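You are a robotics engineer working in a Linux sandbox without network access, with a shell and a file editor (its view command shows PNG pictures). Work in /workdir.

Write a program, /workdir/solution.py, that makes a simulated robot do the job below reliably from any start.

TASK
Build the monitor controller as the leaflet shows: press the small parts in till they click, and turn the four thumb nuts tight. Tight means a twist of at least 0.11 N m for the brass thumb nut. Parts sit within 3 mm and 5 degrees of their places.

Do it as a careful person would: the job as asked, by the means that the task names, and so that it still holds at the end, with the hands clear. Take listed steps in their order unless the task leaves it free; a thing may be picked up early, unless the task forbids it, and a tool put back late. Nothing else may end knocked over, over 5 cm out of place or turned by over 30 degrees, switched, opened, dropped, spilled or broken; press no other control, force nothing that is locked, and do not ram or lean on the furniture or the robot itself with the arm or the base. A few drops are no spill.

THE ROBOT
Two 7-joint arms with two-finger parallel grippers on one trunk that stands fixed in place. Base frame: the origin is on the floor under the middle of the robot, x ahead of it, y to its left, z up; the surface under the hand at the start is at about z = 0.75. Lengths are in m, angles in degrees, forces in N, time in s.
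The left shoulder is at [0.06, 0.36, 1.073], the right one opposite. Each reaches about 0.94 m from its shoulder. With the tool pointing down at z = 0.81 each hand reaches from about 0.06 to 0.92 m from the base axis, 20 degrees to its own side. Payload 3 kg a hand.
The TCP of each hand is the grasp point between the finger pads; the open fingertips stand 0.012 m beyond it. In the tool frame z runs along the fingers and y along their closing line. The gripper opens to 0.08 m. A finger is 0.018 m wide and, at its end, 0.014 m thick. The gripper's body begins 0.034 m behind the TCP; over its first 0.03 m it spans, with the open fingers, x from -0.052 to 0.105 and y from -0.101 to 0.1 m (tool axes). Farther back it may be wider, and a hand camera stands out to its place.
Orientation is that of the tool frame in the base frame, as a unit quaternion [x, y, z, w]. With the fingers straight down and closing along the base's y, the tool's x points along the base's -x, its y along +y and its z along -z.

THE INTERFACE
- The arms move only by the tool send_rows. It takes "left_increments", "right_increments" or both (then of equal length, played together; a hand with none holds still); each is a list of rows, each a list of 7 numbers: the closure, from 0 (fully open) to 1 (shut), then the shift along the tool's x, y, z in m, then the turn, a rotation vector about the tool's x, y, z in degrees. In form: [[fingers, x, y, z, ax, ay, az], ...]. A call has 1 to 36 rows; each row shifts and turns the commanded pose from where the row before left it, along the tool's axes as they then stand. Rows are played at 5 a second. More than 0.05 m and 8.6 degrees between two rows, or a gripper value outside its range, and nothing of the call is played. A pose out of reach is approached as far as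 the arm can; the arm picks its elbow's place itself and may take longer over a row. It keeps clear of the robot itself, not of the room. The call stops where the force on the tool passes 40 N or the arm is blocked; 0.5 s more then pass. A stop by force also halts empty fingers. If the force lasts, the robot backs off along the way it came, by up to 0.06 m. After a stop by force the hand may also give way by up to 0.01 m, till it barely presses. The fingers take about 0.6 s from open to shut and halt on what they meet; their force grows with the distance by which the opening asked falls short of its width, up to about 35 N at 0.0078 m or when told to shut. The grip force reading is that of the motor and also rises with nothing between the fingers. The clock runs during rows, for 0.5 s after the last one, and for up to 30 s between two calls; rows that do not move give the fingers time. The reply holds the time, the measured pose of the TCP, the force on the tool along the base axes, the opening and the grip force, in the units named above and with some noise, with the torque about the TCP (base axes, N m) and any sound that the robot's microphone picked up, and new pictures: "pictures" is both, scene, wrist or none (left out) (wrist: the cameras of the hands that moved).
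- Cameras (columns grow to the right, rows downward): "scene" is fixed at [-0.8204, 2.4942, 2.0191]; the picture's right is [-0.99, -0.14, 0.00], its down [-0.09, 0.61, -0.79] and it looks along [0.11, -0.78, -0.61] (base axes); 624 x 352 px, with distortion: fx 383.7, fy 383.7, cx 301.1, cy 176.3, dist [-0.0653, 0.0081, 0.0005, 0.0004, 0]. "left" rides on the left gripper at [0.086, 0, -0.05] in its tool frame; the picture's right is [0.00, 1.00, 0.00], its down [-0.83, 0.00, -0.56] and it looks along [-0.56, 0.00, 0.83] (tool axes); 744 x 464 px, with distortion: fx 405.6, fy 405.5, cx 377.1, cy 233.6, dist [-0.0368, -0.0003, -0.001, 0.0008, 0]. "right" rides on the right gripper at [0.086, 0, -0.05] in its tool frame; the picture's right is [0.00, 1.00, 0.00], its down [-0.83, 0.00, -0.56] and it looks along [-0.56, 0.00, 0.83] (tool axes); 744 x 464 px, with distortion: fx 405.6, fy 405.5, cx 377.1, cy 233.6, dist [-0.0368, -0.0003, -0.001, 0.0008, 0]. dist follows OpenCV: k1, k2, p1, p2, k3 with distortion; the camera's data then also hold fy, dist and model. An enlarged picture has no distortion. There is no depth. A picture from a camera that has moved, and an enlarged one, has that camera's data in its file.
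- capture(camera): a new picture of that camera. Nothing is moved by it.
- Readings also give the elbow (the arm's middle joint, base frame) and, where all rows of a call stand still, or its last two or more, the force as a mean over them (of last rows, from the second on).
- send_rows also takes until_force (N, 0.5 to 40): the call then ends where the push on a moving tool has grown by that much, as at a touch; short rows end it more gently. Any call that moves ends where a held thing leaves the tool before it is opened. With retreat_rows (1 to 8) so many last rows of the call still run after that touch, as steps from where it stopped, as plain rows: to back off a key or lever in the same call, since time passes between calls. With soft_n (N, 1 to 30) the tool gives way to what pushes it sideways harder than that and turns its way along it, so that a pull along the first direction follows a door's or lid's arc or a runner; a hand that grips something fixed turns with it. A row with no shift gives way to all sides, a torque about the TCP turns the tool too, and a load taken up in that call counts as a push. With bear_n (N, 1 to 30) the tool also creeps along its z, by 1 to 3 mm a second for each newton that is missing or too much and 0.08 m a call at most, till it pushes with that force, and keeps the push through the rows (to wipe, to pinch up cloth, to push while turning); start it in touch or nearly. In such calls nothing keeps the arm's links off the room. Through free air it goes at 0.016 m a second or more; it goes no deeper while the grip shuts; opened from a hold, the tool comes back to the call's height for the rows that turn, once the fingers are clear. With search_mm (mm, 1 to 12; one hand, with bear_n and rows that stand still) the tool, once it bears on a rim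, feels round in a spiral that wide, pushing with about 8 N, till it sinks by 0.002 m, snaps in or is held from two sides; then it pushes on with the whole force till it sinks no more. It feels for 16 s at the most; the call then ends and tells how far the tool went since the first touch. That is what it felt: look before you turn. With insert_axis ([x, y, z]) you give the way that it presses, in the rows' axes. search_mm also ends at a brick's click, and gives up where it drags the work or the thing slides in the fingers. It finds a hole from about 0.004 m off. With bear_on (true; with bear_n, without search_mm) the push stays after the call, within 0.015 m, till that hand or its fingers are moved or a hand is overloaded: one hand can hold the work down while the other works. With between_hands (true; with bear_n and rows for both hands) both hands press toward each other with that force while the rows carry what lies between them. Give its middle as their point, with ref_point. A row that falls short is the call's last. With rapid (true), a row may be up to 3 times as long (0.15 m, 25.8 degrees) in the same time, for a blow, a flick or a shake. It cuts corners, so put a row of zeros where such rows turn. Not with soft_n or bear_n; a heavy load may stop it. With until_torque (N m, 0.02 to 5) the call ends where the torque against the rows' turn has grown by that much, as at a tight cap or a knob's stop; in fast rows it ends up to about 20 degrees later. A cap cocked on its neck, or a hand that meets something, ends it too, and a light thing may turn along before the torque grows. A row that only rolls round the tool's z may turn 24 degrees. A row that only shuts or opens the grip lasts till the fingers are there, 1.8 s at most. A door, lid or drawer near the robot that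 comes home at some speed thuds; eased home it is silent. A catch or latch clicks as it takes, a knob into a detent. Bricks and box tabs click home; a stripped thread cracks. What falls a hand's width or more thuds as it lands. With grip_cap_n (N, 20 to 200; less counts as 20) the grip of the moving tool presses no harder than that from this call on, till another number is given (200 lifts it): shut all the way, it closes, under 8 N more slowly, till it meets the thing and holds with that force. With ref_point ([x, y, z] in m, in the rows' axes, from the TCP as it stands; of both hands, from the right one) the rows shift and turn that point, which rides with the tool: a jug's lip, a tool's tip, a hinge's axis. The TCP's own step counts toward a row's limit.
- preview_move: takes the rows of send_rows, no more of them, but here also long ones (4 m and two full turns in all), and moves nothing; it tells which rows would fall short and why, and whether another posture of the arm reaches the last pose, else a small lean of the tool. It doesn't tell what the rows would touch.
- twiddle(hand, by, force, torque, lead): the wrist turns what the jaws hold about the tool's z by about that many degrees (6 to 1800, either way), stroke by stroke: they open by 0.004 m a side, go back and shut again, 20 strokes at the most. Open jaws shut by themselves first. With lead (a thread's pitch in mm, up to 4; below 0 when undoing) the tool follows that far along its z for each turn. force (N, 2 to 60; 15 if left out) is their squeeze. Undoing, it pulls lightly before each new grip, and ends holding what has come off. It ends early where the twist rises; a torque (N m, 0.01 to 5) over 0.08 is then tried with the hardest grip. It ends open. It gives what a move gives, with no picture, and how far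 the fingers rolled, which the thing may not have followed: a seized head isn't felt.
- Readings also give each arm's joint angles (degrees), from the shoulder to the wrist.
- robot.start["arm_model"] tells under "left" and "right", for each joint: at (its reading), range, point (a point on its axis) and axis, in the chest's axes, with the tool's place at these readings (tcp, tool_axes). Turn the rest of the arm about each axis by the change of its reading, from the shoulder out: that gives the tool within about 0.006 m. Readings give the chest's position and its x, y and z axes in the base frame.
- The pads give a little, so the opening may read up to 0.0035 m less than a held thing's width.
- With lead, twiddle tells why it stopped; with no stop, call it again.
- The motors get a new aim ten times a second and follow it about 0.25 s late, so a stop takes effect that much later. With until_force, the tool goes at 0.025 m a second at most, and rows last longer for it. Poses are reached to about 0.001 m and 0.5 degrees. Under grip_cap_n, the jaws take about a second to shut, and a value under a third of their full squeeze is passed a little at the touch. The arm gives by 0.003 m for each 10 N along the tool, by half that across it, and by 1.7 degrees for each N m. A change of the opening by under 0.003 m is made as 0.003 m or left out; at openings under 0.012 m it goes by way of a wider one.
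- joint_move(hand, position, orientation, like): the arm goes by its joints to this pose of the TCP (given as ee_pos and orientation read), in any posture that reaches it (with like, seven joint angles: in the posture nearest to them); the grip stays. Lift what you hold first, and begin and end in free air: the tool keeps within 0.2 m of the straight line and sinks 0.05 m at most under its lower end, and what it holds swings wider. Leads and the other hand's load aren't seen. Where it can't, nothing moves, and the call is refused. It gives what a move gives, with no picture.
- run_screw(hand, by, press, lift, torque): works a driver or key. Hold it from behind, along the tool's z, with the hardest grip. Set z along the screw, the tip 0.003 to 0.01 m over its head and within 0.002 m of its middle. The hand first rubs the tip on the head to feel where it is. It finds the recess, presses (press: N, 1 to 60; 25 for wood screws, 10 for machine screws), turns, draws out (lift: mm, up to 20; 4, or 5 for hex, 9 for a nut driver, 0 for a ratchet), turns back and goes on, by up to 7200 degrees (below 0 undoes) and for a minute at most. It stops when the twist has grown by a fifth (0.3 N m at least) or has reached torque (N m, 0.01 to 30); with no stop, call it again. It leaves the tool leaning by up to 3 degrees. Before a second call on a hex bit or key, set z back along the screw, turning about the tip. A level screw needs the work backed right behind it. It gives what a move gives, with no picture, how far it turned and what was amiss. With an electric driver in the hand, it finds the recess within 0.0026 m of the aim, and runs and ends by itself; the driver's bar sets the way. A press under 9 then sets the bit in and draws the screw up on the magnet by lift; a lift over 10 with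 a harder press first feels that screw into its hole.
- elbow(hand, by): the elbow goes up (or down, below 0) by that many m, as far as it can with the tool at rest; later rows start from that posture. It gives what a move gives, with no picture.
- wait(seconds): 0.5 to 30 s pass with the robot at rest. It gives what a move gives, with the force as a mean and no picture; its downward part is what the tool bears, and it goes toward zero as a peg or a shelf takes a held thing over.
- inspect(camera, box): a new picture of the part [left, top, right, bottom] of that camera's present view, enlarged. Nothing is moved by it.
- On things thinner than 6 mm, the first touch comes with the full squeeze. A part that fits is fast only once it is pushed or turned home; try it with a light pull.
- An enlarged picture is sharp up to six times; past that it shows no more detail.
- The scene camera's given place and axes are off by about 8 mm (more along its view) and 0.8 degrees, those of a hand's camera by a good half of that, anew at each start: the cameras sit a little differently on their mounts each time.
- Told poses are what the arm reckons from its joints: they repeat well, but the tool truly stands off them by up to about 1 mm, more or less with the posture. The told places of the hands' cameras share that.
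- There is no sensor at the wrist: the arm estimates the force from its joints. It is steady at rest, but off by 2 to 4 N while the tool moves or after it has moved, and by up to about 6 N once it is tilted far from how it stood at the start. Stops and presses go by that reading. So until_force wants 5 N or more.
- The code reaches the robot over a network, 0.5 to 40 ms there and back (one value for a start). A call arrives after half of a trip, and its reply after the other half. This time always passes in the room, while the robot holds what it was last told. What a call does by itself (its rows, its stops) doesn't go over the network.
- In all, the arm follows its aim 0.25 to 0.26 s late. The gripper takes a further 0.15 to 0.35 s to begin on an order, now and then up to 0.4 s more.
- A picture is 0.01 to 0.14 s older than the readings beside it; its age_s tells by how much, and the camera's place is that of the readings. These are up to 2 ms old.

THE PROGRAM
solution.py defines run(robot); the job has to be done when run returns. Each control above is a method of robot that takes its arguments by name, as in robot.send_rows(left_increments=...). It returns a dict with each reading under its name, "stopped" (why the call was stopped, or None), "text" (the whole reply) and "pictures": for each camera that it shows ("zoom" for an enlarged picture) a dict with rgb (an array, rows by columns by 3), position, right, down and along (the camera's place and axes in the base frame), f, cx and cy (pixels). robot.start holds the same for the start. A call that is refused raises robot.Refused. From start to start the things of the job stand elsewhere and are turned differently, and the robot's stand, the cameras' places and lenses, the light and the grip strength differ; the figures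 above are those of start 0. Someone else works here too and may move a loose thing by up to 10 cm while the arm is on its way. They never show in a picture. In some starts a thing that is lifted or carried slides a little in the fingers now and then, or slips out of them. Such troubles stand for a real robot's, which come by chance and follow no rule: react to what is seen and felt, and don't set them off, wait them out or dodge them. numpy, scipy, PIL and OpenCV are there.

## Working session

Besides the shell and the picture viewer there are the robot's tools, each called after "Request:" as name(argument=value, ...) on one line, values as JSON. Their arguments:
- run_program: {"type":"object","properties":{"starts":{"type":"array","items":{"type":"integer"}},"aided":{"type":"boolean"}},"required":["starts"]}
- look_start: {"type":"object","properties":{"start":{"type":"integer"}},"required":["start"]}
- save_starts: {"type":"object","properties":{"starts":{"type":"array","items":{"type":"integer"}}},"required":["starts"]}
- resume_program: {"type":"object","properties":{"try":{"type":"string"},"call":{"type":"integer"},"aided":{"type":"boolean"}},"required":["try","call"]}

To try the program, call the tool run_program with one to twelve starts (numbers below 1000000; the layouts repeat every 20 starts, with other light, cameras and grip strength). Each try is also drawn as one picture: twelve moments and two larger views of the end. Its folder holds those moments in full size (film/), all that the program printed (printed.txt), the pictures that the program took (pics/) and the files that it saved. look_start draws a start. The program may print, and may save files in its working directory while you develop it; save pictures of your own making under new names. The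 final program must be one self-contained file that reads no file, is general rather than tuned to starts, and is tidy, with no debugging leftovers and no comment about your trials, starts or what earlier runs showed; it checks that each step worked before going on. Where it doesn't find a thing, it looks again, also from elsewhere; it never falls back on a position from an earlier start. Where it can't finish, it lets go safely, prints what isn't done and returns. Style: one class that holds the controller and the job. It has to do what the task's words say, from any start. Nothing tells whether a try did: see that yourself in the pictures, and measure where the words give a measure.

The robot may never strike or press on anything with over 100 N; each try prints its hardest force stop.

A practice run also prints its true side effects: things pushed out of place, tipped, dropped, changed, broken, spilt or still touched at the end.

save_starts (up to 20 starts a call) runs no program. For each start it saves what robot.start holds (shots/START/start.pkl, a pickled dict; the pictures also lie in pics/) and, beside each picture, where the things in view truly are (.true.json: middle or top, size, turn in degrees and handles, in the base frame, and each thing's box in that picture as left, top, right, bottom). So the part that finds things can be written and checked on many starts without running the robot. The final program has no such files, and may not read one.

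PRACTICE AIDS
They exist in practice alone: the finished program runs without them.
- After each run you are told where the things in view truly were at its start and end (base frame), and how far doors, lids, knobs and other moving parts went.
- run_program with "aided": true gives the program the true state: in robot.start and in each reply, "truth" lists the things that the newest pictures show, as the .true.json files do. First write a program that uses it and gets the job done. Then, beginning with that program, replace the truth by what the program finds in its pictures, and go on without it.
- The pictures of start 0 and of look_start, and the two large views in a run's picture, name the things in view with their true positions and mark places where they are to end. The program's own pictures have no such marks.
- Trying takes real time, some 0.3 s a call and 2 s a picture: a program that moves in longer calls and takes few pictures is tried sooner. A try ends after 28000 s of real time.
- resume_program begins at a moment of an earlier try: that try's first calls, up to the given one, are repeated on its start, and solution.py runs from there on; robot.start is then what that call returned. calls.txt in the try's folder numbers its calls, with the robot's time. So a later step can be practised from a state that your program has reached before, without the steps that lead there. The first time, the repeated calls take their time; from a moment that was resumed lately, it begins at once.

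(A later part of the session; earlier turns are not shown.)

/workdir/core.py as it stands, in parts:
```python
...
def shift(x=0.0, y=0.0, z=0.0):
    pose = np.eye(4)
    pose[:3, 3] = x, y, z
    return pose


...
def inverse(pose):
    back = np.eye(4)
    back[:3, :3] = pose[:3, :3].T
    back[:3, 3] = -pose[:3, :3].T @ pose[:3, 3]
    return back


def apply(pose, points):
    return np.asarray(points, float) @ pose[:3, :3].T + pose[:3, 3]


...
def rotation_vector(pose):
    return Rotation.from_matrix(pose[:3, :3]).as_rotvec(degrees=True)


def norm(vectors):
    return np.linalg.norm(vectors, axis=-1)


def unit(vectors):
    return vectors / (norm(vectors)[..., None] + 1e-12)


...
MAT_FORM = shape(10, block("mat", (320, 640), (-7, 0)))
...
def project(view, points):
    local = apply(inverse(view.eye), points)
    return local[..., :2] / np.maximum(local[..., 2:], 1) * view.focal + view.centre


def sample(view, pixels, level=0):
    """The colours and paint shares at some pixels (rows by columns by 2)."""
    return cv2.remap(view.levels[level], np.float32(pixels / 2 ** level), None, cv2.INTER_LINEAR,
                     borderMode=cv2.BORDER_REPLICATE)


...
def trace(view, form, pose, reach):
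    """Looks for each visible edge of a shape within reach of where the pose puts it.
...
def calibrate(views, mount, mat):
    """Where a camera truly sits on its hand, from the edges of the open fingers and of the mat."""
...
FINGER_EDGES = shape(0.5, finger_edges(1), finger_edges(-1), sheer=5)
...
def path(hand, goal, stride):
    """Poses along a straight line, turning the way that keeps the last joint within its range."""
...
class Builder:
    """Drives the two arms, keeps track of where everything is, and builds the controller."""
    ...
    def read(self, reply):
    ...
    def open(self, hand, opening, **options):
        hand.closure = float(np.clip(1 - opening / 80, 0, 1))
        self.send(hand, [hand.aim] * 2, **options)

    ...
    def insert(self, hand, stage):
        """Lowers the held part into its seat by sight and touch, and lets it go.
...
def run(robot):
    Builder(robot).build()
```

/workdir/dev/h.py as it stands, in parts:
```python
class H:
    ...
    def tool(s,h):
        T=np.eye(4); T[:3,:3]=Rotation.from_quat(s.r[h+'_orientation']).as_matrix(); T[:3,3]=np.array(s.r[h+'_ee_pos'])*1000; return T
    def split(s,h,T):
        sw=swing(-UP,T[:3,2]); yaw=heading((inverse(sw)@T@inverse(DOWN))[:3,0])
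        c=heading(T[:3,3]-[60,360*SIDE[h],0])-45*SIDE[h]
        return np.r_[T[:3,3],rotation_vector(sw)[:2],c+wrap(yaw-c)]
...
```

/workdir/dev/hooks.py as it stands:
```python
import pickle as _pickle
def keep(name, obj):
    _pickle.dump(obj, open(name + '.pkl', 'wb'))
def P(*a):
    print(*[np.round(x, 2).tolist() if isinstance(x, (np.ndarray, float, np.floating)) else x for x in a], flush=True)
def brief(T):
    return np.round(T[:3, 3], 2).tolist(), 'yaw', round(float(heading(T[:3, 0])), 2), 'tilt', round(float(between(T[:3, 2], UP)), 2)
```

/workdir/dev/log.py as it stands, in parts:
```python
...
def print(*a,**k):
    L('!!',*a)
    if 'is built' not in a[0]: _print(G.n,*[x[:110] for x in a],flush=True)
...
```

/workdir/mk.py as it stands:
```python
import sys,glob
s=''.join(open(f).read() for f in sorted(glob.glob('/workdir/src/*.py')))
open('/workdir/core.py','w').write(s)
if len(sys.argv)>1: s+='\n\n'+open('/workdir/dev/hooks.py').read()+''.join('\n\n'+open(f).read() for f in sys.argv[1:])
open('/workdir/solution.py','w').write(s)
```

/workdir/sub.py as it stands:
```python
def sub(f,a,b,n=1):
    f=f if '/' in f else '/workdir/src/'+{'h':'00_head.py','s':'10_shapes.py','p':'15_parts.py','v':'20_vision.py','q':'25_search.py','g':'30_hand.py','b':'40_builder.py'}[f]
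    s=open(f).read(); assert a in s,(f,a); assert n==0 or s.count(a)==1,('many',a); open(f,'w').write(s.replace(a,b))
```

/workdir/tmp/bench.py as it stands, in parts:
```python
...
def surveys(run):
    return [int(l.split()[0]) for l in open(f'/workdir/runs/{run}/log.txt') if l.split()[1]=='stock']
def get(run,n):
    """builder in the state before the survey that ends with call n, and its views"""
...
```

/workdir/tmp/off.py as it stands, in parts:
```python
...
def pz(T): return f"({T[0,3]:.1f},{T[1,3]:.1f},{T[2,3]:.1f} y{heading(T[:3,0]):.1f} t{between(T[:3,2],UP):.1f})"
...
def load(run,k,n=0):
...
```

```bash
cd /workdir && cat tmp/off.py tmp/b3.py; grep -h ' mat (' runs/04[57]_*/log.txt runs/053_*/log.txt | sed -e 's/.*leaflet ([^)]*)//' | cut -c1-120; ls runs/053_start43/pics | head -12
```

```text
import sys,glob,pickle,time; sys.path.insert(0,'/workdir')
from core import *
np.set_printoptions(precision=2,suppress=True)
def pz(T): return f"({T[0,3]:.1f},{T[1,3]:.1f},{T[2,3]:.1f} y{heading(T[:3,0]):.1f} t{between(T[:3,2],UP):.1f})"
def tz(T): return f"({T[0,3]:.0f},{T[1,3]:.0f},{T[2,3]:.0f} y{wrap(sum(roll(1,T))):.0f} lean{between(T[:3,2],-UP):.0f})"
def load(run,k,n=0):
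    S=pickle.load(open(sorted(glob.glob(f'/workdir/runs/{run}/s{k:02d}_*.pkl'),key=lambda f:int(f.split('_')[-1][:-4]))[n],'rb'))
    b=Builder(Record(start=pickle.load(open('/workdir/shots/0/start.pkl','rb'))))
    for h,x in zip(b.hands,S['hands']): h.aim,h.mount,h.gain,h.closure=x['aim'],x['mount'],x['gain'],x['closure']
    mk=lambda t:Record(form=FORMS[t['name']],**t)
    b.built=[mk(t) for t in S['built']]; b.base=b.built[0]; b.loose=[mk(t) for t in S['loose']]; b.mat,b.leaflet,b.surveys=S['mat'],S['leaflet'],S['surveys']
    b.fixtures=[(MAT_FORM,shift(z=-1.5)@b.mat),(LEAFLET_FORM,b.leaflet),*[(f,b.mat) for f in MAT_FITTINGS]]
    return b
from b1 import *
def job(a):
    run,n=a; b,views=get(run,n); T=truth(run); log=[]
    f=b.candidates
    def c(*a):
        r=f(*a); log.extend(r); return r
    b.candidates=c; t=time.time()
    try: b.take_stock(views)
    except RuntimeError as e: return f'{run} {n} {e}'
    out=[]; lo={}
    for th in [b.host('board')]+b.loose:
        m=apply(th.pose,th.form.middle); sc=max([s for s,nm,p in log if nm==th.name and norm(p[:3,3]-th.pose[:3,3])<3]+[0])
        ok=any(nm==th.name and norm(c[:2]-m[:2])<6 for nm,c in T)
        if not ok and th is not b.host('board'): out.append(f"?{th.name}{m.round().astype(int).tolist()}{sc:.2f}")
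        elif sc<0.5: out.append(f"{th.name}{sc:.2f}")
    wanted=[s.name for s in STAGES[len(b.built)-1:]]
    for nm in set(wanted):
        k=wanted.count(nm)-sum(t.name==nm for t in b.loose)
        if k: out.append(f'MISSING {nm}x{k}')
    fa=[(round(s,2),nm) for s,nm,p in log if not any(t.name==nm and norm(apply(t.pose,t.form.middle)-apply(p,t.form.middle))<(40 if nm in LARGE else 12) for t in b.loose+b.built)]
    return f"{run[4:]} {n} {time.time()-t:.0f}s: "+' '.join(out)+' | false '+' '.join(f'{n}{s}' for s,n in sorted(fa)[::-1][:3])
if __name__=='__main__':
    J=[j for j in JOBS if len(sys.argv)<2 or j[0][9:] in sys.argv[1:]]
    with Pool(2) as p:
        for l in p.imap(job,J): print(l,flush=True)
 [([87.5, -4.6, -57.2], [0.85, 0.85, 0.89]), ([86.9, -3.9, -44.1], [0.79, 0.79, 0.82])]
 [([86.5, -2.8, -54.9], [0.65, 0.65, 0.63]), ([84.3, -5.7, -49.0], [0.78, 0.78, 0.79])]
 [([83.2, 0.1, -48.7], [0.73, 0.73, 0.75]), ([87.0, -0.5, -45.4], [0.7, 0.71, 0.74])]
 [([87.6, 2.7, -53.5], [1.02, 1.0, 0.98]), ([87.7, -1.4, -50.9], [0.82, 0.84, 0.83])]
 [([81.5, 3.0, -43.5], [1.17, 1.12, 1.13]), ([85.7, -1.7, -50.3], [1.11, 1.01, 0.98])]
 [([87.6, -2.5, -49.2], [1.15, 1.12, 1.13]), ([86.7, -1.8, -54.0], [1.09, 1.12, 1.14])]
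 [([84.2, 1.7, -53.9], [0.98, 0.93, 0.89]), ([85.1, 4.1, -48.0], [1.07, 1.0, 0.96])]
 [([92.1, -1.3, -59.0], [0.98, 0.91, 0.88]), ([88.9, -1.1, -57.4], [0.97, 0.9, 0.87])]
 [([83.5, -3.6, -50.0], [0.97, 0.98, 0.98]), ([82.6, -3.5, -49.0], [0.9, 0.86, 0.84])]
 [([82.7, -0.7, -44.7], [1.03, 0.98, 0.95]), ([86.7, -2.3, -49.4], [1.13, 1.1, 1.07])]
 [([90.4, -1.2, -47.6], [0.94, 0.98, 1.02]), ([83.1, 2.0, -45.9], [1.05, 1.05, 1.02])]
 [([86.2, -2.9, -51.7], [0.93, 0.94, 0.97]), ([81.2, -3.4, -40.2], [0.87, 0.96, 1.0])]
 [([84.9, 3.0, -57.2], [0.94, 0.92, 0.96]), ([86.5, 2.7, -45.9], [1.11, 1.06, 1.08])]
 [([86.6, -2.0, -52.8], [0.84, 0.86, 0.87]), ([86.9, -1.7, -60.1], [0.91, 0.88, 0.84])]
 [([89.4, -0.2, -46.3], [0.66, 0.64, 0.64]), ([95.6, 0.1, -52.9], [0.84, 0.8, 0.76])]
 [([76.8, -3.5, -36.3], [0.78, 0.75, 0.78]), ([78.0, -3.5, -42.2], [0.89, 0.87, 0.9])]
 [([82.5, 3.3, -42.5], [1.15, 1.1, 1.06]), ([89.6, -0.4, -50.7], [1.17, 1.15, 1.11])]
 [([80.0, -0.9, -47.8], [1.0, 0.98, 0.93]), ([83.7, 0.5, -46.5], [0.78, 0.8, 0.81])]
 [([92.9, 1.6, -52.4], [0.83, 0.88, 0.93]), ([82.4, -4.0, -47.3], [0.89, 0.84, 0.83])]
 [([82.1, 4.2, -50.8], [0.84, 0.86, 0.91]), ([95.6, 0.7, -56.6], [0.86, 0.86, 0.91])]
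 [([88.2, 5.3, -50.9], [1.03, 1.08, 1.07]), ([89.8, 1.1, -47.9], [0.91, 0.95, 0.95])]
 [([87.4, 3.5, -55.7], [0.93, 0.94, 0.93]), ([89.4, 4.0, -46.9], [0.91, 0.93, 0.91])]
 [([84.5, 4.0, -46.8], [1.19, 1.1, 1.03]), ([81.2, 2.0, -38.3], [1.09, 1.06, 1.04])]
 [([91.4, -2.5, -49.9], [0.9, 0.89, 0.89]), ([88.8, 3.1, -51.6], [0.86, 0.86, 0.87])]
 [([87.4, 2.5, -52.0], [0.97, 0.87, 0.86]), ([87.7, -0.9, -52.2], [0.93, 0.91, 0.93])]
000_left.json
000_left.png
000_right.json
000_right.png
000_scene.json
000_scene.png
006_zoom.json
006_zoom.png
012_zoom.json
012_zoom.png
017_zoom.json
017_zoom.png
```

```bash
cd /workdir && cat tmp/b1.py | head -40; cat runs/053_start43/pics/017_zoom.json | head -c 700; echo; ls runs/053_start43/pics | grep zoom.png | head -14 | tr '\n' ' '; sed -n 1,36p runs/053_start43/calls.txt | awk '{printf "%s:%s ",$1,$4}'; python3 - <<'E'
import cv2,numpy as np
a=cv2.imread('/workdir/runs/053_start43/o0033_stock0.jpg'); print(a.shape)
b=np.vstack([a[:,:1488],a[:,1488:]]); cv2.imwrite('/workdir/tmp/v.jpg',b)
E
```

```text
from bench import *
from multiprocessing import Pool
cv2.setNumThreads(1)
EXTRA={0:[('board',(428,184,770)),('cover',(570,205,767)),('spacer',(500,259,771)),('spacer',(431,-73,771)),('spacer',(494,321,764)),('heat sink',(365,55,759)),('blue module',(491,-193,760)),('fuse',(423,80,760)),('nut',(471,32,763)),('nut',(421,-180,762))]}
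def truth(run):
    s=int(run.split('start')[1]); T=layout(s)
    for n,c in EXTRA.get(s%20,[]):
        if not any(a==n and norm(b-c)<8 for a,b in T): T.append((n,np.array(c,float)))
    return T
JOBS=[(r,n) for r in RUNS for n in surveys(r)[:3]]
def job(a):
    run,n=a; b,views=get(run,n); T=truth(run)
    wanted={s.name for s in STAGES[len(b.built)-1:]}|{'base'}
    seen=sightings(views,wanted,b.mat[:3,3]+[-195,-420,-1],b.mat[:3,3]+[186,450,37])
    out=[]
    for name,c in T:
        if name in wanted:
            d=norm(seen[name][:,:2]-c[:2]); k=np.flatnonzero(d<(45 if name in LARGE else 14))
            r=int(k[0]) if len(k) else 99
            if r>={'spacer':10,'nut':4}.get(name,1): out.append(f"{name}{c[:2].round().astype(int).tolist()}#{r}"+(f"({seen[name][r,3]:.2f}/{seen[name][0,3]:.2f}@{(seen[name][0,:2]-b.mat[:2,3]).round().astype(int).tolist()})" if r<99 else ''))
    return f"{run[4:]} {n}: "+' '.join(out)
if __name__=='__main__':
    with Pool(2) as p:
        for l in p.imap(job,JOBS): print(l,flush=True)
{"position": [0.4326, 0.4276, 1.0878], "right": [-0.0028, 1.0, 0.0021], "down": [0.9238, 0.0018, 0.3827], "along": [0.3827, 0.003, -0.9239], "f": 383.0, "cx": 377.1, "cy": 231.6, "age_s": 0.023}
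006_zoom.png 012_zoom.png 017_zoom.png 019_zoom.png 023_zoom.png 025_zoom.png 031_zoom.png 033_zoom.png 037_zoom.png 039_zoom.png 047_zoom.png 050_zoom.png 054_zoom.png 057_zoom.png 1:send_rows 2:send_rows 3:send_rows 4:send_rows 5:inspect 6:send_rows 7:send_rows 8:send_rows 9:send_rows 10:inspect 11:send_rows 12:send_rows 13:send_rows 14:inspect 15:send_rows 16:inspect 17:send_rows 18:send_rows 19:inspect 20:send_rows 21:inspect 22:send_rows 23:send_rows 24:send_rows 25:send_rows 26:inspect 27:send_rows 28:inspect 29:send_rows 30:send_rows 31:inspect 32:send_rows 33:inspect 34:send_rows 35:send_rows 36:send_rows (462, 2976, 3)
```

View /workdir/tmp/v.jpg

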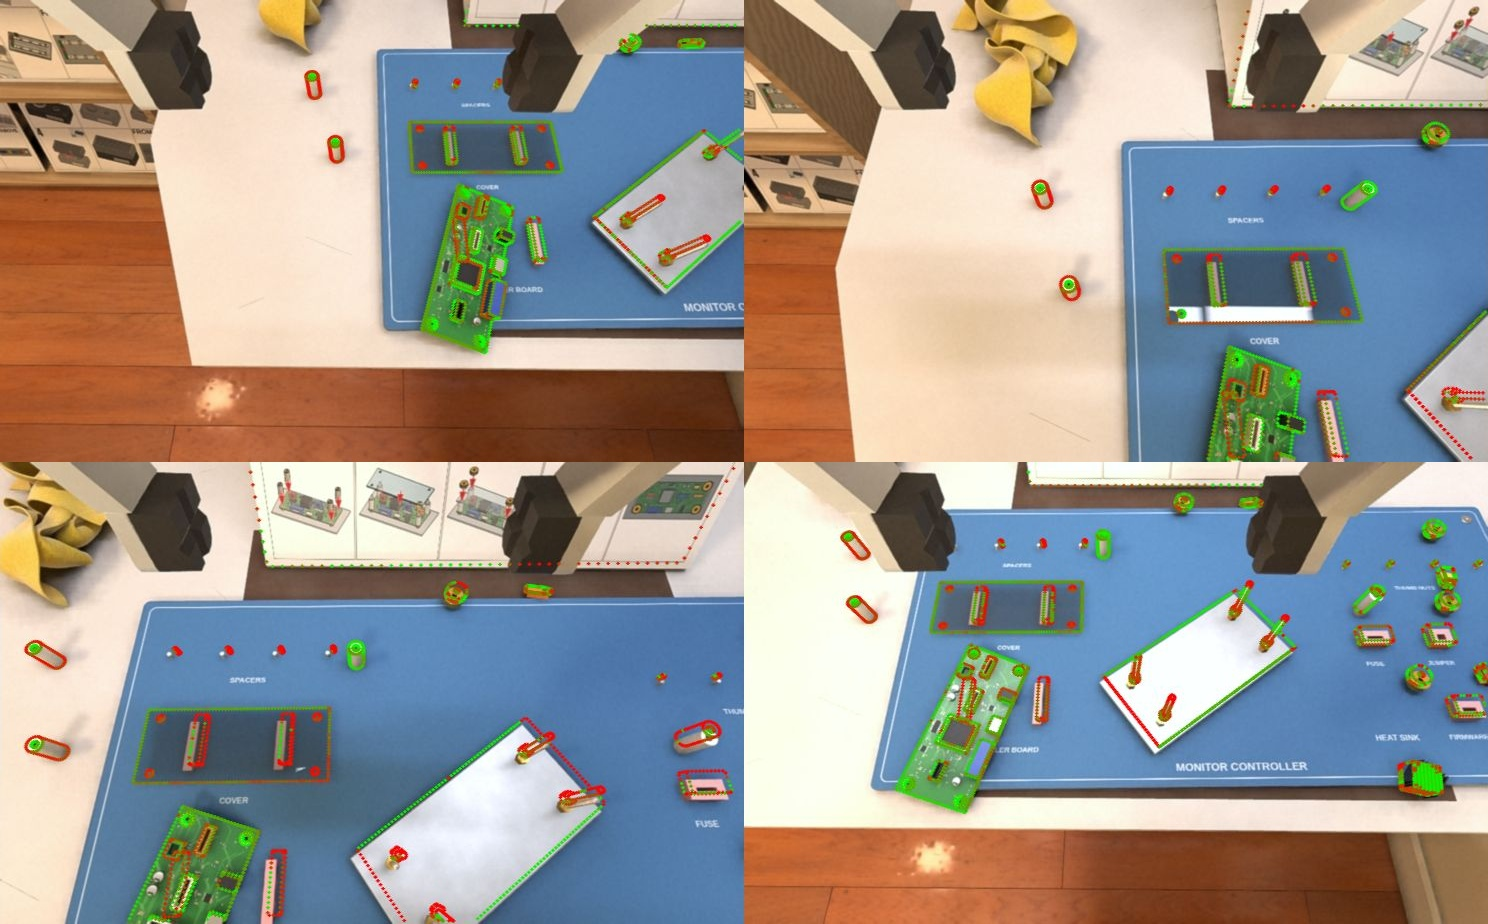

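```bash
cd /workdir && cat tmp/bench.py; cat runs/053_start43/pics/000_left.json | head -c 500
```

```text
from off import *
import json,re,os
from PIL import Image
KEYS={'base':'base','board':'green con','heat sink':'sink','red module':'red f','blue module':'blue a','fuse':'fuse','jumper':'jumper','spacer':'spacer','cover':'cover','nut':'nut'}
def layout(s):
    out=[]
    for f in glob.glob(f'/workdir/shots/{s%20}/pics/*.true.json'):
        d=json.load(open(f)); d=d if isinstance(d,list) else d.get('things',d.get('truth'))
        for t in d:
            n=[k for k,v in KEYS.items() if v in t['name']]; c=np.array(t.get('centre',t.get('middle')))*1000
            if n and not any(a==n[0] and norm(b-c)<8 for a,b in out): out.append((n[0],c))
    return out
def surveys(run):
    return [int(l.split()[0]) for l in open(f'/workdir/runs/{run}/log.txt') if l.split()[1]=='stock']
def get(run,n):
    """builder in the state before the survey that ends with call n, and its views"""
    fs=sorted(glob.glob(f'/workdir/runs/{run}/s*_*.pkl'),key=lambda f:int(f.split('_')[-1][:-4]))
    prev=[f for f in fs if int(f.split('_')[-1][:-4])<n]; f=prev[-1] if prev else fs[0]
    k=int(f.split('/')[-1][1:3]); same=[g for g in fs if g.split('/')[-1][:3]==f.split('/')[-1][:3]]
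    b=load(run,k,same.index(f)); b.surveys+=bool(prev)
    if not prev: b.loose=[]; b.base.pose=None
    zs=sorted(glob.glob(f'/workdir/runs/{run}/pics/*_zoom.json'),key=lambda f:int(f.split('/')[-1].split('_')[0]))
    zs=zs[:sum('inspect' in l and int(l.split()[0])<=n for l in open(f'/workdir/runs/{run}/calls.txt'))][-8:]
    nominal=Builder(Record(start=pickle.load(open('/workdir/shots/0/start.pkl','rb')))).hands
    views=[]
    for i,z in enumerate(zs):
        p=json.load(open(z)); p['rgb']=np.array(Image.open(z[:-4]+'png').convert('RGB')); h=b.hands[i//4]
        eye=shift(*1000*np.array(p['position'])); eye[:3,:3]=Rotation.from_matrix(np.transpose([p[a] for a in('right','down','along')])).as_matrix()
        views.append(make_view(p,eye@inverse(nominal[i//4].mount),h.mount,h.gain,finger_form(80)))
    return b,views
RUNS=[r.split('/')[-1] for r in sorted(glob.glob('/workdir/runs/045_*'))]
if __name__=='__main__':
    for s in range(20): print(s,len(layout(s)),end='; ')
    print([(r,len(surveys(r))) for r in RUNS])
{"position": [0.471, 0.3931, 1.0524], "right": [0.0011, 1.0, 0.0004], "down": [0.8275, -0.0011, 0.5614], "along": [0.5614, -0.0003, -0.8275], "f": 405.6, "cx": 377.1, "cy": 233.6, "fy": 405.5, "dist": [-0.0368, -0.0003, -0.001, 0.0008, 0], "model": "radial", "age_s": 0.031}
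```

```bash
cd /workdir && python3 mk.py >/dev/null && cd tmp && cat > c1.py <<'E'
from bench import *
def raw(run):
    b,views=get(run,surveys(run)[0]); nominal=Builder(Record(start=pickle.load(open('/workdir/shots/0/start.pkl','rb')))).hands
    return b,views,nominal
if __name__=='__main__':
    b,views,nom=raw('053_start43')
    m,mat=calibrate(views[:4],nom[0].mount,b.mat); print(m[:3,3],rotation_vector(m@inverse(nom[0].mount)),pz(mat))
    ims=[]
    for v in views[:4]:
        im=np.clip(v.rgb[...,::-1]*1.2,0,255).astype(np.uint8); im=cv2.resize(im,None,fx=2,fy=2,interpolation=cv2.INTER_CUBIC)
        for mm,c in ((m,(0,255,0)),(nom[0].mount,(0,0,255))):
            w=Record(**{**vars(v),'eye':v.tool@mm})
            for p in project(w,apply(v.tool,FINGER_EDGES.edge.point)): cv2.circle(im,tuple(np.round(p*2+.5).astype(int)),1,c,-1)
        im=cv2.rotate(im,cv2.ROTATE_180); ims.append(im[:300,150:1338])
    cv2.imwrite('v.jpg',np.vstack(ims[:3]))
E
python3 c1.py
```

```text
[ 92.64   1.11 -52.16] [ 0.39  0.24 -0.26] (637.7,95.4,757.0 y1.0 t0.0)
```

View /workdir/tmp/v.jpg

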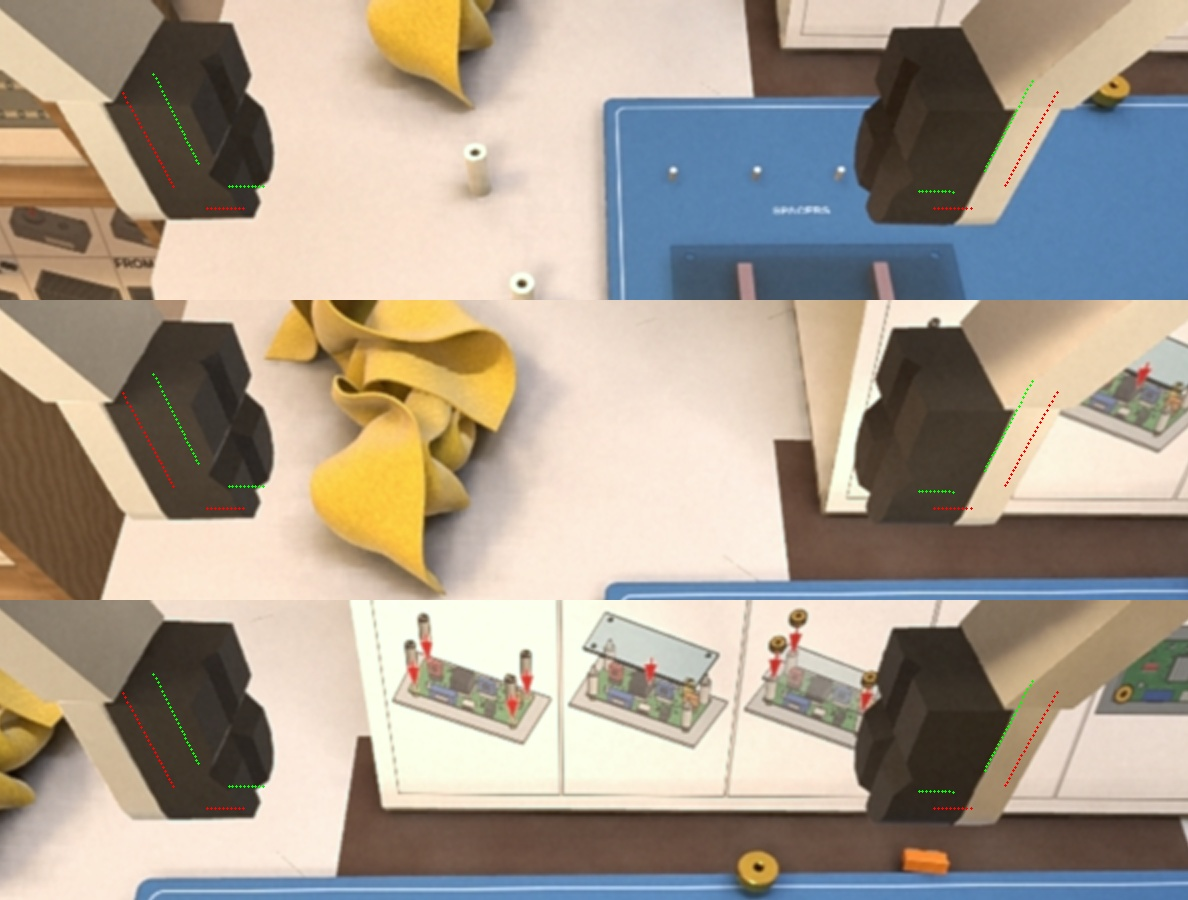

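```bash
cd /workdir && sed -n 1,150p src/25_search.py
```

```text
def agreement(views, form, pose):
    """How well a shape explains the views, from 0 to 1: by its outline, its inner edges and its paints."""
    sums = np.zeros((2, 3))
    for view in views:
        eye = view.eye[:3, 3]
        size = norm(apply(pose, form.middle) - eye) / view.focal
        found = trace(view, form, pose, max(0.4, 2 * size))
        met = found[:, 7] / (1 + (found[:, 6] / (0.3 + size / 2)) ** 2)
        inner = hides(form, pose, eye, 2 * (found[:, :3] + 2 * found[:, 3:6]) - eye)
        points = apply(pose, form.skin.point)
        used = np.flatnonzero((unit(eye - points) * (form.skin.normal @ pose[:3, :3].T)).sum(1) > 0.25)
        used = used[in_sight(view, form, pose, points[used])]
        paints = sample(view, project(view, points)[:, None])[used, 0, 3 + form.skin.paint[used]]
        sums += np.transpose([(share.sum(), len(share)) for share in (met[~inner], met[inner], np.clip(paints, 0, 1))])
    return sums[0] / (sums[1] + 4)


def rating(views, name, pose):
    """The agreement as one number, a little higher for the side that is usually up.

    A white spacer on the white table is known by its bore rather than by its outline.
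    """
    ups = (pose @ np.array(TWINS[name]))[:, 2, :3] @ USUAL_UP.get(name, UP)
    weights = np.array([[0.55, 0.2, 0.25], [0.3, 0.5, 0.2]][:1 + (name == "spacer")])
    return (weights @ agreement(views, FORMS[name], pose)).max() + 0.03 * (ups.max() > 0.9)


def glance(views, form, poses, reach):
    """A quick, rough score for many poses of a shape."""
    edge, skin = form.edge, form.skin
    on_edge = np.random.default_rng(0).permutation(len(edge.point))[:260]
    on_skin = np.random.default_rng(0).permutation(len(skin.point))[:120]
    out = unit(edge.left + edge.right)[on_edge] * reach
    points = np.vstack([edge.point[on_edge] - out, edge.point[on_edge] + out, skin.point[on_skin]])
    channels = 3 + np.r_[edge.paint[on_edge], edge.paint[on_edge], skin.paint[on_skin]]
    normals = np.vstack([edge.left[on_edge], edge.right[on_edge], skin.normal[on_skin]])
    offsets = (normals * np.vstack([edge.point[on_edge], edge.point[on_edge], skin.point[on_skin]])).sum(1)
    sums = np.zeros((4, len(poses)))
    for view in views:
        local = np.float32(inverse(view.eye) @ poses)
        level = int(np.clip(np.log2(reach * view.focal / np.median(norm(local[:, :3, 3]))) - 0.3, 0, 4))
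        image = view.levels[level]
        x, y, z = (local[:, :3, :3] @ np.float32(points.T) + local[:, :3, 3:]).transpose(1, 0, 2)
        column, row = (np.clip((across / np.maximum(z, 1) * view.focal + middle) / 2 ** level + 0.5, 0, count - 1)
                       .astype(int) for across, middle, count in zip((x, y), view.centre, image.shape[1::-1]))
        inside, outside, paint = np.split(image[row, column, channels], [len(out), 2 * len(out)], axis=1)
        facing = -(local[:, :3, :3] * local[:, :3, 3:]).sum(1) @ normals.T > offsets
        left, right, front = np.split(facing, [len(out), 2 * len(out)], axis=1)
        free = np.split(image[row, column, -1], [len(out), 2 * len(out)], axis=1)
        rim, front = (left != right) * free[0] * free[1], front * free[2]
        sums += [(rim * np.clip(inside - outside, -1, 1)).sum(1), rim.sum(1),
                 (front * np.clip(paint, 0, 1)).sum(1), front.sum(1)]
    return sums[0] / (sums[1] + 10) + 0.4 * sums[2] / (sums[3] + 10)


def mismatch(name, poses, pose):
    """About how far the surface of a part at each of some poses lies from where it is at one pose."""
    form, twins = FORMS[name], pose @ np.array(TWINS[name])
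    traces = np.einsum("nij,tij->nt", poses[:, :3, :3], twins[:, :3, :3]).max(1)
    offsets = (poses - pose)[:, :3] @ np.r_[form.middle, 1]
    return norm(offsets) + np.sqrt(np.maximum(3 - traces, 0)) * norm(form.size) / 3


def distinct(name, poses, apart, count):
    """The first of these poses that lie so far apart."""
    chosen = []
    while len(poses) and len(chosen) < count:
        chosen.append(poses[0])
        poses = poses[mismatch(name, poses, poses[0]) > apart]
    return np.array(chosen)


@cache
def attitudes(name, level):
    """Ways that a part may lie, on one of its sides or anyhow. Large parts lie about level."""
    large = name in LARGE
    ups = [UP] if large else [up for up in product((0, 1, -1), repeat=3) if 0 < norm(up) <= (1 if level else 2)]
    ways = [turn(z=yaw) @ (turn(x=180) if tuple(up) == (0, 0, -1) else swing(up, UP))
            for up in ups for yaw in range(0, 360, 6 if large else 15)]
    return distinct(name, np.array(ways) @ shift(*-FORMS[name].middle), 1, len(ways))


def climb(views, form, poses, start, freedom):
    """Improves rough poses by trial, within the freedom of three shifts and three turns; the best come first."""
    rng = np.random.default_rng(0)
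    for spread in np.geomspace(start, 0.6, 6):
        steps = rng.normal(size=(len(poses), 12, 6)) * spread * 0.6 * freedom
        steps[:, 0] = 0
        turns = Rotation.from_rotvec(steps[..., 3:].reshape(-1, 3) * 2 / norm(form.size)).as_matrix()
        trials = np.tile(poses[:, None], (1, 12, 1, 1))
        trials[..., :3, :3] = turns.reshape(-1, 12, 3, 3) @ trials[..., :3, :3]
        trials[..., :3, 3] += steps[..., :3] + (poses[:, None, :3, :3] - trials[..., :3, :3]) @ form.middle
        scores = glance(views, form, trials.reshape(-1, 4, 4), max(spread, 1.2)).reshape(-1, 12)
        poses = trials[np.arange(len(poses)), scores.argmax(1)][np.argsort(-scores.max(1))]
    return poses


def grounded(form, poses, ground):
    """The same poses, raised or lowered till they touch a level."""
    poses = np.array(poses)
    poses[..., 2, 3] = ground - (poses[..., 2, :3] @ form.corners.T).min(-1)
    return poses


def search(views, name, point, doubt, ground):
    """The best rating and pose of a part whose upper side is within doubt of a point."""
    form, rough = FORMS[name], HEAT_SINK_HULL if name == "heat sink" else FORMS[name]
    start, found = max(doubt / 4, 2), []
    for level in (True, False):
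        ways = attitudes(name, level)
        poses = np.tile(ways, (max(int(12 * doubt * (1 if level else 3)) // len(ways), 1) + 1, 1, 1))
        upward = np.maximum(poses[:, 2, :3] @ rough.skin.normal.T, 0) * (rough.skin.paint == rough.paint) + 1e-6
        anchors = upward @ rough.skin.point / upward.sum(1, keepdims=True)
        strays = np.random.default_rng(0).uniform(-1, 1, (len(poses), 3)) * [doubt, doubt, min(doubt, 6)]
        strays[:len(ways)] = 0
        poses[:, :3, 3] = point + strays - np.einsum("nij,nj->ni", poses[:, :3, :3], anchors)
        poses = grounded(form, poses, ground) if level else poses
        poses = distinct(name, poses[np.argsort(-glance(views, rough, poses, 1.3 * start))], start, 24)
        poses = distinct(name, climb(views, rough, poses, start, [1, 1, 0, 0, 0, 1] if level else 1), 3, 5)
        spread = [6, 6, 0.2, 0.7, 0.7, 20] if level else [6, 6, 6, 20, 20, 20]
        if rough is not form:
            hull = fit(views, rough, poses[0], spread, 2) @ shift(*form.middle)
            poses = distinct(name, hull @ CUBE_WAYS @ shift(*-form.middle), 3, 12)
            poses = grounded(form, poses, ground) if level else poses
        for pose in poses:
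            pose = fit(views, form, fit(views, rough, pose, spread, 2), spread, 0.9)
            found.append((rating(views, name, pose) + 0.03 * level, pose))
    return best_of(found)


def best_of(found):
    return max(found, key=lambda one: one[0])


def polish(views, name, pose, spread, axes=np.eye(4), restarts=10):
    """Fits a part from a pose and from some around it; gives the best rating and pose."""
    form, rng = FORMS[name], np.random.default_rng(0)
    middle = placed(axes, apply(pose, form.middle))
    found = []
    for restart in range(restarts + 1):
        stray = rng.normal(size=6) * spread * (restart > 0)
        start = middle @ shift(*stray[:3]) @ turn(*stray[3:]) @ inverse(middle) @ pose
        fitted = fit(views, form, start, spread, 1 if restart else max(spread[:3]) + 0.5, axes)
        found.append((rating(views, name, fitted) - 0.04 * (restart > 0), fitted))
    return best_of(found)


def best_views(views, point, count=4):
    """The nearest of the views that show a point."""
    shown = [view for view in views if sample(view, project(view, [[point]]), 3)[0, 0, -1] > 0.8]
```

```bash
cd /workdir && cp -r src src_053 && cat src/10_shapes.py | sed -n 1,113p
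```

```text
# Shapes: each thing is a few convex solids, each of one paint.

MAT_COLOUR = np.array([62, 92, 125])
COLOURS = [  # paint, then its hue, saturation and value in a picture that is balanced on the mat
    ("mat", (188, 216.5), (0.22, 2), (14, 999)),
    ("green", (85, 155), (0.14, 2), (20, 999)),
    ("brass", (30, 50), (0.45, 2), (14, 999)),
    ("brass", (45, 78), (0.3, 2), (14, 999)),
    ("red", (-32, 11), (0.48, 2), (20, 999)),
    ("blue", (216.5, 245), (0.33, 2), (14, 999)),
    ("orange", (12, 30), (0.55, 2), (45, 999)),
    ("yellow", (36, 55), (0.5, 2), (25, 999)),
    ("yellow", (36, 66), (0.42, 2), (150, 999)),
    ("black", (-99, 999), (-1, 2), (-99, 47)),
    ("black", (-99, 999), (-1, 0.22), (-99, 72)),
    ("white", (-99, 70), (-1, 0.42), (66, 999)),
    ("white", (-99, 999), (-1, 0.15), (66, 999)),
    ("pink", (-18, 14), (0.17, 0.5), (55, 999)),
]
PAINTS = [*dict.fromkeys(colour[0] for colour in COLOURS), "light", "dark"]


def solid(paint, foot, top, rounded=False, smooth=False):
    """The convex solid between two polygons that run anticlockwise.

    The upright edges of a rounded solid, and all edges of a smooth one, show only in its outline.
    """
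    foot, top = np.asarray(foot, float), np.asarray(top, float)
    after = np.roll(np.arange(len(foot)), -1)
    sides = unit(np.cross(foot[after] - foot, top - foot))
    up = unit(np.cross(foot[1] - foot[0], foot[2] - foot[1]))
    edges, faces = [], []
    for i, j in enumerate(after):
        edges += [(foot[i], foot[j], sides[i], -up, smooth), (top[i], top[j], sides[i], up, smooth),
                  (foot[j], top[j], sides[i], sides[j], smooth or rounded)]
        faces += [(foot[i], foot[j], top[j]), (foot[i], top[j], top[i]),
                  (top[i], top[j], top.mean(0)), (foot[j], foot[i], foot.mean(0))]
    normals = np.vstack([sides, up, -up])
    offsets = (normals * np.vstack([foot, top[0], foot[0]])).sum(1)
    return Record(paint=PAINTS.index(paint), corners=np.vstack([foot, top]), edges=edges,
                  faces=np.array(faces), planes=np.c_[normals, offsets])


def block(paint, size, z, at=(0, 0), top_size=None, top_at=None, smooth=False):
    square = np.array([[-0.5, -0.5], [0.5, -0.5], [0.5, 0.5], [-0.5, 0.5]])
    return solid(paint, np.c_[square * size + at, [z[0]] * 4],
                 np.c_[square * (top_size or size) + (top_at or at), [z[1]] * 4], smooth=smooth)


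def rod(paint, diameter, z, at=(0, 0), sides=24):
    angles = np.arange(sides) * 2 * np.pi / sides
    ring = np.c_[np.cos(angles), np.sin(angles)] * diameter / 2 + at
    return solid(paint, np.c_[ring, [z[0]] * sides], np.c_[ring, [z[1]] * sides], rounded=sides > 6)


def shape(pitch, *solids, sheer=0.05):
    """Joins solids, with samples about a pitch apart along their edges and twice that on their faces.

    The solids hide only what lies deeper than sheer behind them.
    """
    corners = np.vstack([one.corners for one in solids])
    form = Record(planes=np.vstack([one.planes for one in solids]), sheer=sheer, paint=solids[0].paint,
                  firsts=np.cumsum([0] + [len(one.planes) for one in solids[:-1]]), corners=corners,
                  middle=(corners.min(0) + corners.max(0)) / 2, size=np.ptp(corners, axis=0))
    rows = []
    for one in solids:
        for start, end, left, right, smooth in one.edges:
            count = int(norm(end - start) / pitch + 0.5) or int(norm(end - start) > 0.4)
            rows += [[*(start + (end - start) * (k + 0.5) / count), *unit(end - start), *left, *right, smooth,
                      one.paint] for k in range(count)]
    rows = np.array(rows)
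    form.edge = Record(point=rows[:, :3], along=rows[:, 3:6], left=rows[:, 6:9], right=rows[:, 9:12],
                       smooth=rows[:, 12] > 0, paint=rows[:, 13].astype(int))
    form.frame = np.vstack([corners, form.edge.point])
    faces = np.vstack([one.faces for one in solids])
    paints = np.concatenate([[one.paint] * len(one.faces) for one in solids])
    spans = np.cross(faces[:, 1] - faces[:, 0], faces[:, 2] - faces[:, 0])
    tally = np.cumsum(norm(spans)) / 2
    chosen = np.searchsorted(tally, np.arange(pitch ** 2, tally[-1], 2 * pitch ** 2))
    points = (faces[chosen] * np.random.default_rng(0).dirichlet(np.ones(3), len(chosen))[..., None]).sum(1)
    outer = distance(form, np.eye(4), points + unit(spans[chosen]) * 0.02) > 0
    form.skin = Record(point=points[outer], normal=unit(spans[chosen])[outer], paint=paints[chosen][outer])
    return form


def hides(form, pose, eye, points):
    """Whether a shape lies between the eye and each of the points."""
    back = inverse(pose)
    planes = form.planes.astype(np.float32)
    start = np.float32(apply(back, points)) @ planes[:, :3].T - planes[:, 3] + form.sheer
    slope = np.float32(apply(back, eye)) @ planes[:, :3].T - planes[:, 3] + form.sheer - start
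    crossing = -start / np.where(slope == 0, 1e-9, slope)
    enter = np.maximum.reduceat(np.where(slope < 0, crossing, 0), form.firsts, axis=1)
    leave = np.minimum.reduceat(np.where(slope >= 0, crossing, 1), form.firsts, axis=1)
    return (enter < leave).any(1)


def distance(form, pose, points):
    """About how far each point lies outside a shape; below 0 it lies inside."""
    beyond = apply(inverse(pose), points) @ form.planes[:, :3].T - form.planes[:, 3]
    return np.maximum.reduceat(beyond, form.firsts, axis=1).min(1)


def gap(form, pose, other, other_pose):
    """About how much room there is between two shapes, up to 8."""
    least = 8
    for (a, a_pose), (b, b_pose) in permutations([(form, pose), (other, other_pose)]):
        points = apply(inverse(a_pose) @ b_pose, b.frame)
        points = points[(abs(points - a.middle) < a.size / 2 + 8).all(1)]
        least = distance(a, np.eye(4), points).min(initial=least) if len(points) else least
    return least
```

```bash
cd /workdir && python3 - <<'E'
import sys; sys.path.insert(0,'/workdir')
from sub import sub
sub('q','''def calibrate(views, mount, mat):
    """Where a camera truly sits on its hand, from the edges of the open fingers and of the mat."""
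    stiffness = np.diag(1 / np.r_[5, 5, 5, np.radians([0.6, 0.6, 0.6]), 30, 30, 1, np.radians([0.05, 0.05, 3])] ** 2)
    moved = np.zeros(12)
    for reach in (12, 10, 8, 6, 4, 3, 2, 1.5, 1, 0.7, 0.5, 0.5):
        matrix, pull = stiffness.copy(), -stiffness @ moved
        for view in views:
            for form, pose, span in ((FINGER_EDGES, view.tool, reach), (MAT_FORM, mat, 2 * reach + 1)):
''','''def rough_mount(views, mount):
    """The place of a camera at which the edges of the open fingers best part their black from the rest."""
    edge = FINGER_EDGES.edge
    strays = np.array(list(product(range(-18, 19), range(-12, 13), range(-20, 21))))
    contrast = 0
    for view in views:
        view = Record(**{**vars(view), "eye": mount})
        for side, part in product((1, -1), np.array_split(np.arange(len(strays)), 2)):
            pixels = project(view, (edge.point - side * 0.8 * unit(edge.right))[::3] - strays[part, None])
            contrast += side * np.bincount(part, sample(view, pixels, 1)[..., 3 + FINGER_EDGES.paint].mean(1), len(strays))
    return shift(*strays[np.argmax(contrast - norm(strays) / 100)]) @ mount


def calibrate(views, mount, mat):
    """Where a camera truly sits on its hand, from the edges of the open fingers and of the mat."""
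    stiffness = np.diag(1 / np.r_[5, 5, 5, np.radians([0.6, 0.6, 0.6]), 30, 30, 1, np.radians([0.05, 0.05, 3])] ** 2)
    mount, moved = rough_mount(views, mount), np.zeros(12)
    for reach in (12, 10, 8, 6, 4, 3, 2, 1.5, 1, 0.7, 0.5, 0.5):
        matrix, pull = stiffness.copy(), -stiffness @ moved
        for view in views:
            for form, pose, span in ((FINGER_EDGES, view.tool, min(reach, 1.5)), (MAT_FORM, mat, 2 * reach + 1)):
''')
E
python3 mk.py >/dev/null; cd tmp; cat > c2.py <<'E'
from c1 import *
from multiprocessing import Pool
cv2.setNumThreads(1)
def job(run):
    b,views,nom=raw(run); out=run[4:]
    for k,(h,n) in enumerate(zip(b.hands,nom)):
        t=time.time(); r=rough_mount(views[4*k:4*k+4],n.mount); t=time.time()-t
        m,mat=calibrate(views[4*k:4*k+4],n.mount,b.mat)
        out+=f" | rough{(r-m)[:3,3].round(1)} vs old{(m-h.mount)[:3,3].round(1)} {norm(rotation_vector(m@inverse(h.mount))):.2f} mat{(mat-b.mat)[:2,3].round(1)}"
    return out+f' {t:.1f}s'
if __name__=='__main__':
    R=[r.split('/')[-1] for p in('045','047','053') for r in sorted(glob.glob(f'/workdir/runs/{p}_*')) if os.path.exists(r+'/log.txt')]
    with Pool(2) as p:
        for l in p.imap(job,R): print(l,flush=True)
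E
python3 c2.py 2>&1 | sed -e 's/  */ /g'
```

```text
start0 | rough[-0. 0.2 0.3] vs old[ 0. 0.1 -0. ] 0.06 mat[0.7 0.5] | rough[-0.7 -0.6 -0.8] vs old[0.1 0.1 0.2] 0.12 mat[0.3 0.2] 0.4s
start1 | rough[-0.1 0.4 1. ] vs old[0. 0.1 0. ] 0.04 mat[-0.1 1.3] | rough[-0. 0.4 0.1] vs old[ 0.1 -0.2 0.1] 0.14 mat[ 0.1 -0.2] 0.4s
multiprocessing.pool.RemoteTraceback: 
"""
Traceback (most recent call last):
 File "/workdir/tmp/c2.py", line 5, in job
 b,views,nom=raw(run); out=run[4:]
 ~~~^^^^^
 File "/workdir/tmp/c1.py", line 3, in raw
 b,views=get(run,surveys(run)[0]); nominal=Builder(Record(start=pickle.load(open('/workdir/shots/0/start.pkl','rb')))).hands
 ~~~~~~~~~~~~^^^
IndexError: list index out of range
"""

The above exception was the direct cause of the following exception:

Traceback (most recent call last):
 File "/workdir/tmp/c2.py", line 14, in <module>
 for l in p.imap(job,R): print(l,flush=True)
 ~~~~~~^^^^^^^
IndexError: list index out of range
```

```bash
cd /workdir && python3 - <<'E'
import sys; sys.path.insert(0,'/workdir')
from sub import sub
s=open('src/25_search.py').read()
a=s.index('def rough_mount'); b=s.index('def calibrate')
s=s[:a]+'''def rough_mount(views, mount):
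    """The place of a camera at which the edges of the open fingers best part their black from the rest."""
    edge = FINGER_EDGES.edge
    strays = 1.25 * np.array(list(product(range(-15, 16), range(-11, 12), range(-17, 18))))
    contrast = -norm(strays) / 100
    for view, side in product(views, (1, -1)):
        points = (edge.point - side * edge.right)[::3] - strays[:, None]
        pixels = project(Record(**{**vars(view), "eye": mount}), points)
        contrast += side * sample(view, pixels, 1)[..., 3 + FINGER_EDGES.paint].mean(1)
    return shift(*strays[contrast.argmax()]) @ mount


'''+s[b:]
open('src/25_search.py','w').write(s)
E
python3 mk.py >/dev/null; cd tmp; sed -i "s|if os.path.exists(r+'/log.txt')\]|if os.path.exists(r+'/log.txt') and surveys(r.split('/')[-1])]|" c2.py; sed -i 's/ {norm(rotation_vector(m@inverse(h.mount))):.2f} mat{(mat-b.mat)\[:2,3\].round(1)}/ {norm((mat-b.mat)[:2,3]):.1f}/; s/rough{(r-m)\[:3,3\].round(1)} vs old{(m-h.mount)\[:3,3\].round(1)}/{norm((r-m)[:3,3]):.1f} {norm((m-h.mount)[:3,3]):.1f}/' c2.py; python3 c2.py 2>&1 | sed -e 's/  */ /g' | paste - - -
```

```text
start0 | 0.3 0.1 0.8 | 1.1 0.2 0.4 0.3s	start1 | 0.9 0.1 1.3 | 0.8 0.2 0.2 0.3s	start2 | 1.0 0.2 0.6 | 1.6 0.1 0.4 0.3s
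start3 | 1.4 0.1 0.8 | 0.5 0.1 0.6 0.3s	start4 | 0.6 0.4 0.7 | 1.3 0.1 1.2 0.3s	start5 | 2.4 0.1 1.8 | 1.8 0.1 0.6 0.3s
start6 | 1.2 0.2 1.2 | 0.3 0.1 1.3 0.3s	start8 | 0.6 0.6 2.0 | 1.3 0.2 0.2 0.3s	start9 | 4.1 0.2 1.6 | 1.0 0.4 1.4 0.3s
start11 | 2.0 0.1 1.5 | 0.6 0.2 1.4 0.3s	start12 | 0.7 0.3 0.5 | 0.5 0.2 0.4 0.3s	start17 | 0.6 0.1 1.2 | 1.9 0.2 0.8 0.3s
start18 | 1.4 0.2 0.9 | 1.2 0.3 0.8 0.3s	start19 | 0.3 0.3 0.2 | 1.4 0.4 0.7 0.3s	start24 | 1.2 0.1 2.2 | 0.9 0.4 0.9 0.3s
start40 | 0.6 2.5 2.5 | 0.9 0.2 0.3 0.3s	start41 | 0.3 0.4 0.6 | 0.5 0.2 0.3 0.3s	start42 | 2.6 1.9 0.5 | 0.7 0.1 0.9 0.4s
start43 | 6.8 2.0 8.6 | 1.1 0.2 0.6 0.3s	start51 | 0.8 0.2 1.2 | 1.0 0.3 1.3 0.3s	start53 | 0.9 0.3 2.2 | 1.0 0.4 1.6 0.3s
start54 | 0.6 0.2 0.3 | 1.6 0.2 0.7 0.3s	start55 | 1.1 0.1 0.9 | 0.2 0.4 0.5 0.3s	start56 | 1.5 0.2 0.6 | 0.8 0.1 0.9 0.3s
start59 | 0.9 0.1 0.6 | 0.2 0.2 0.9 0.3s		
```

```bash
cd /workdir/tmp && cat > c3.py <<'E'
from c1 import *
import core
for run,k in (('053_start43',0),('053_start40',0),('053_start42',0),('045_start9',0)):
    b,views,nom=raw(run); vs=views[4*k:4*k+4]
    r=rough_mount(vs,nom[k].mount); m,mat=calibrate(vs,nom[k].mount,b.mat)
    print(run,'rough',r[:3,3],'final',m[:3,3],rotation_vector(m@inverse(nom[k].mount)),pz(mat),'old',b.hands[k].mount[:3,3])
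    for mm in (r,m,b.hands[k].mount):
        f=np.vstack([trace(Record(**{**vars(v),'eye':v.tool@mm,'hand':(FINGER_EDGES,v.tool)}),FINGER_EDGES,v.tool,1.0) for v in vs])
        g=np.searchsorted([24,34,58],f[:,9],side='right')
        print('   ',[(round(f[g==i,6].mean(),2),round(f[g==i,7].mean(),2)) for i in range(4)],len(f))
E
python3 c3.py 2>&1 | sed -e 's/np.float64//g'
```

```text
053_start43 rough [ 95.25   1.92 -59.93] final [ 94.59   2.36 -53.19] [ 0.4   0.33 -0.25] (635.6,96.7,757.8 y1.0 t0.0) old [ 92.92   1.61 -52.44]
    [((-0.1), (0.37)), ((0.28), (0.05)), ((0.54), (0.51)), ((-0.53), (0.68))] 272
    [((-0.1), (0.24)), ((-0.18), (0.31)), ((-0.15), (0.35)), ((0.08), (0.01))] 272
    [((-0.16), (0.03)), ((-0.24), (0.29)), ((-0.13), (0.36)), ((-0.0), (0.01))] 272
053_start40 rough [ 79.    -1.83 -37.43] final [ 78.72  -2.39 -37.56] [ 0.16  0.17 -0.31] (549.9,-9.2,757.0 y-0.0 t0.0) old [ 76.82  -3.51 -36.3 ]
    [((-0.01), (0.02)), ((-0.21), (0.88)), ((-0.0), (0.96)), ((0.2), (0.97))] 264
    [((0.02), (0.02)), ((0.04), (0.87)), ((0.0), (0.96)), ((-0.03), (0.94))] 268
    [((0.01), (0.94)), ((0.04), (0.86)), ((0.01), (0.96)), ((-0.07), (0.97))] 260
053_start42 rough [ 82.75   1.92 -49.93] final [ 81.31  -0.04 -48.93] [ 0.14 -0.11 -0.65] (648.9,-4.3,757.2 y0.1 t0.0) old [ 80.01  -0.86 -47.75]
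    [((0.01), (0.01)), ((-0.13), (0.85)), ((0.16), (0.94)), ((0.72), (0.86))] 272
    [((-0.11), (0.01)), ((0.02), (0.77)), ((-0.0), (0.94)), ((-0.02), (0.87))] 272
    [((0.01), (0.76)), ((-0.01), (0.79)), ((0.01), (0.94)), ((-0.02), (0.87))] 272
045_start9 rough [ 86.5   -1.83 -52.43] final [ 83.51  -3.42 -50.09] [-0.49  0.03  0.33] (700.2,-5.6,756.9 y0.2 t0.0) old [ 83.54  -3.57 -50.03]
    [((-0.0), (0.01)), ((0.31), (0.88)), ((0.06), (0.95)), ((-0.21), (0.89))] 272
    [((0.01), (0.83)), ((-0.06), (0.71)), ((0.0), (0.94)), ((0.23), (0.88))] 272
    [((0.01), (0.83)), ((-0.03), (0.75)), ((0.0), (0.94)), ((0.19), (0.89))] 272
```

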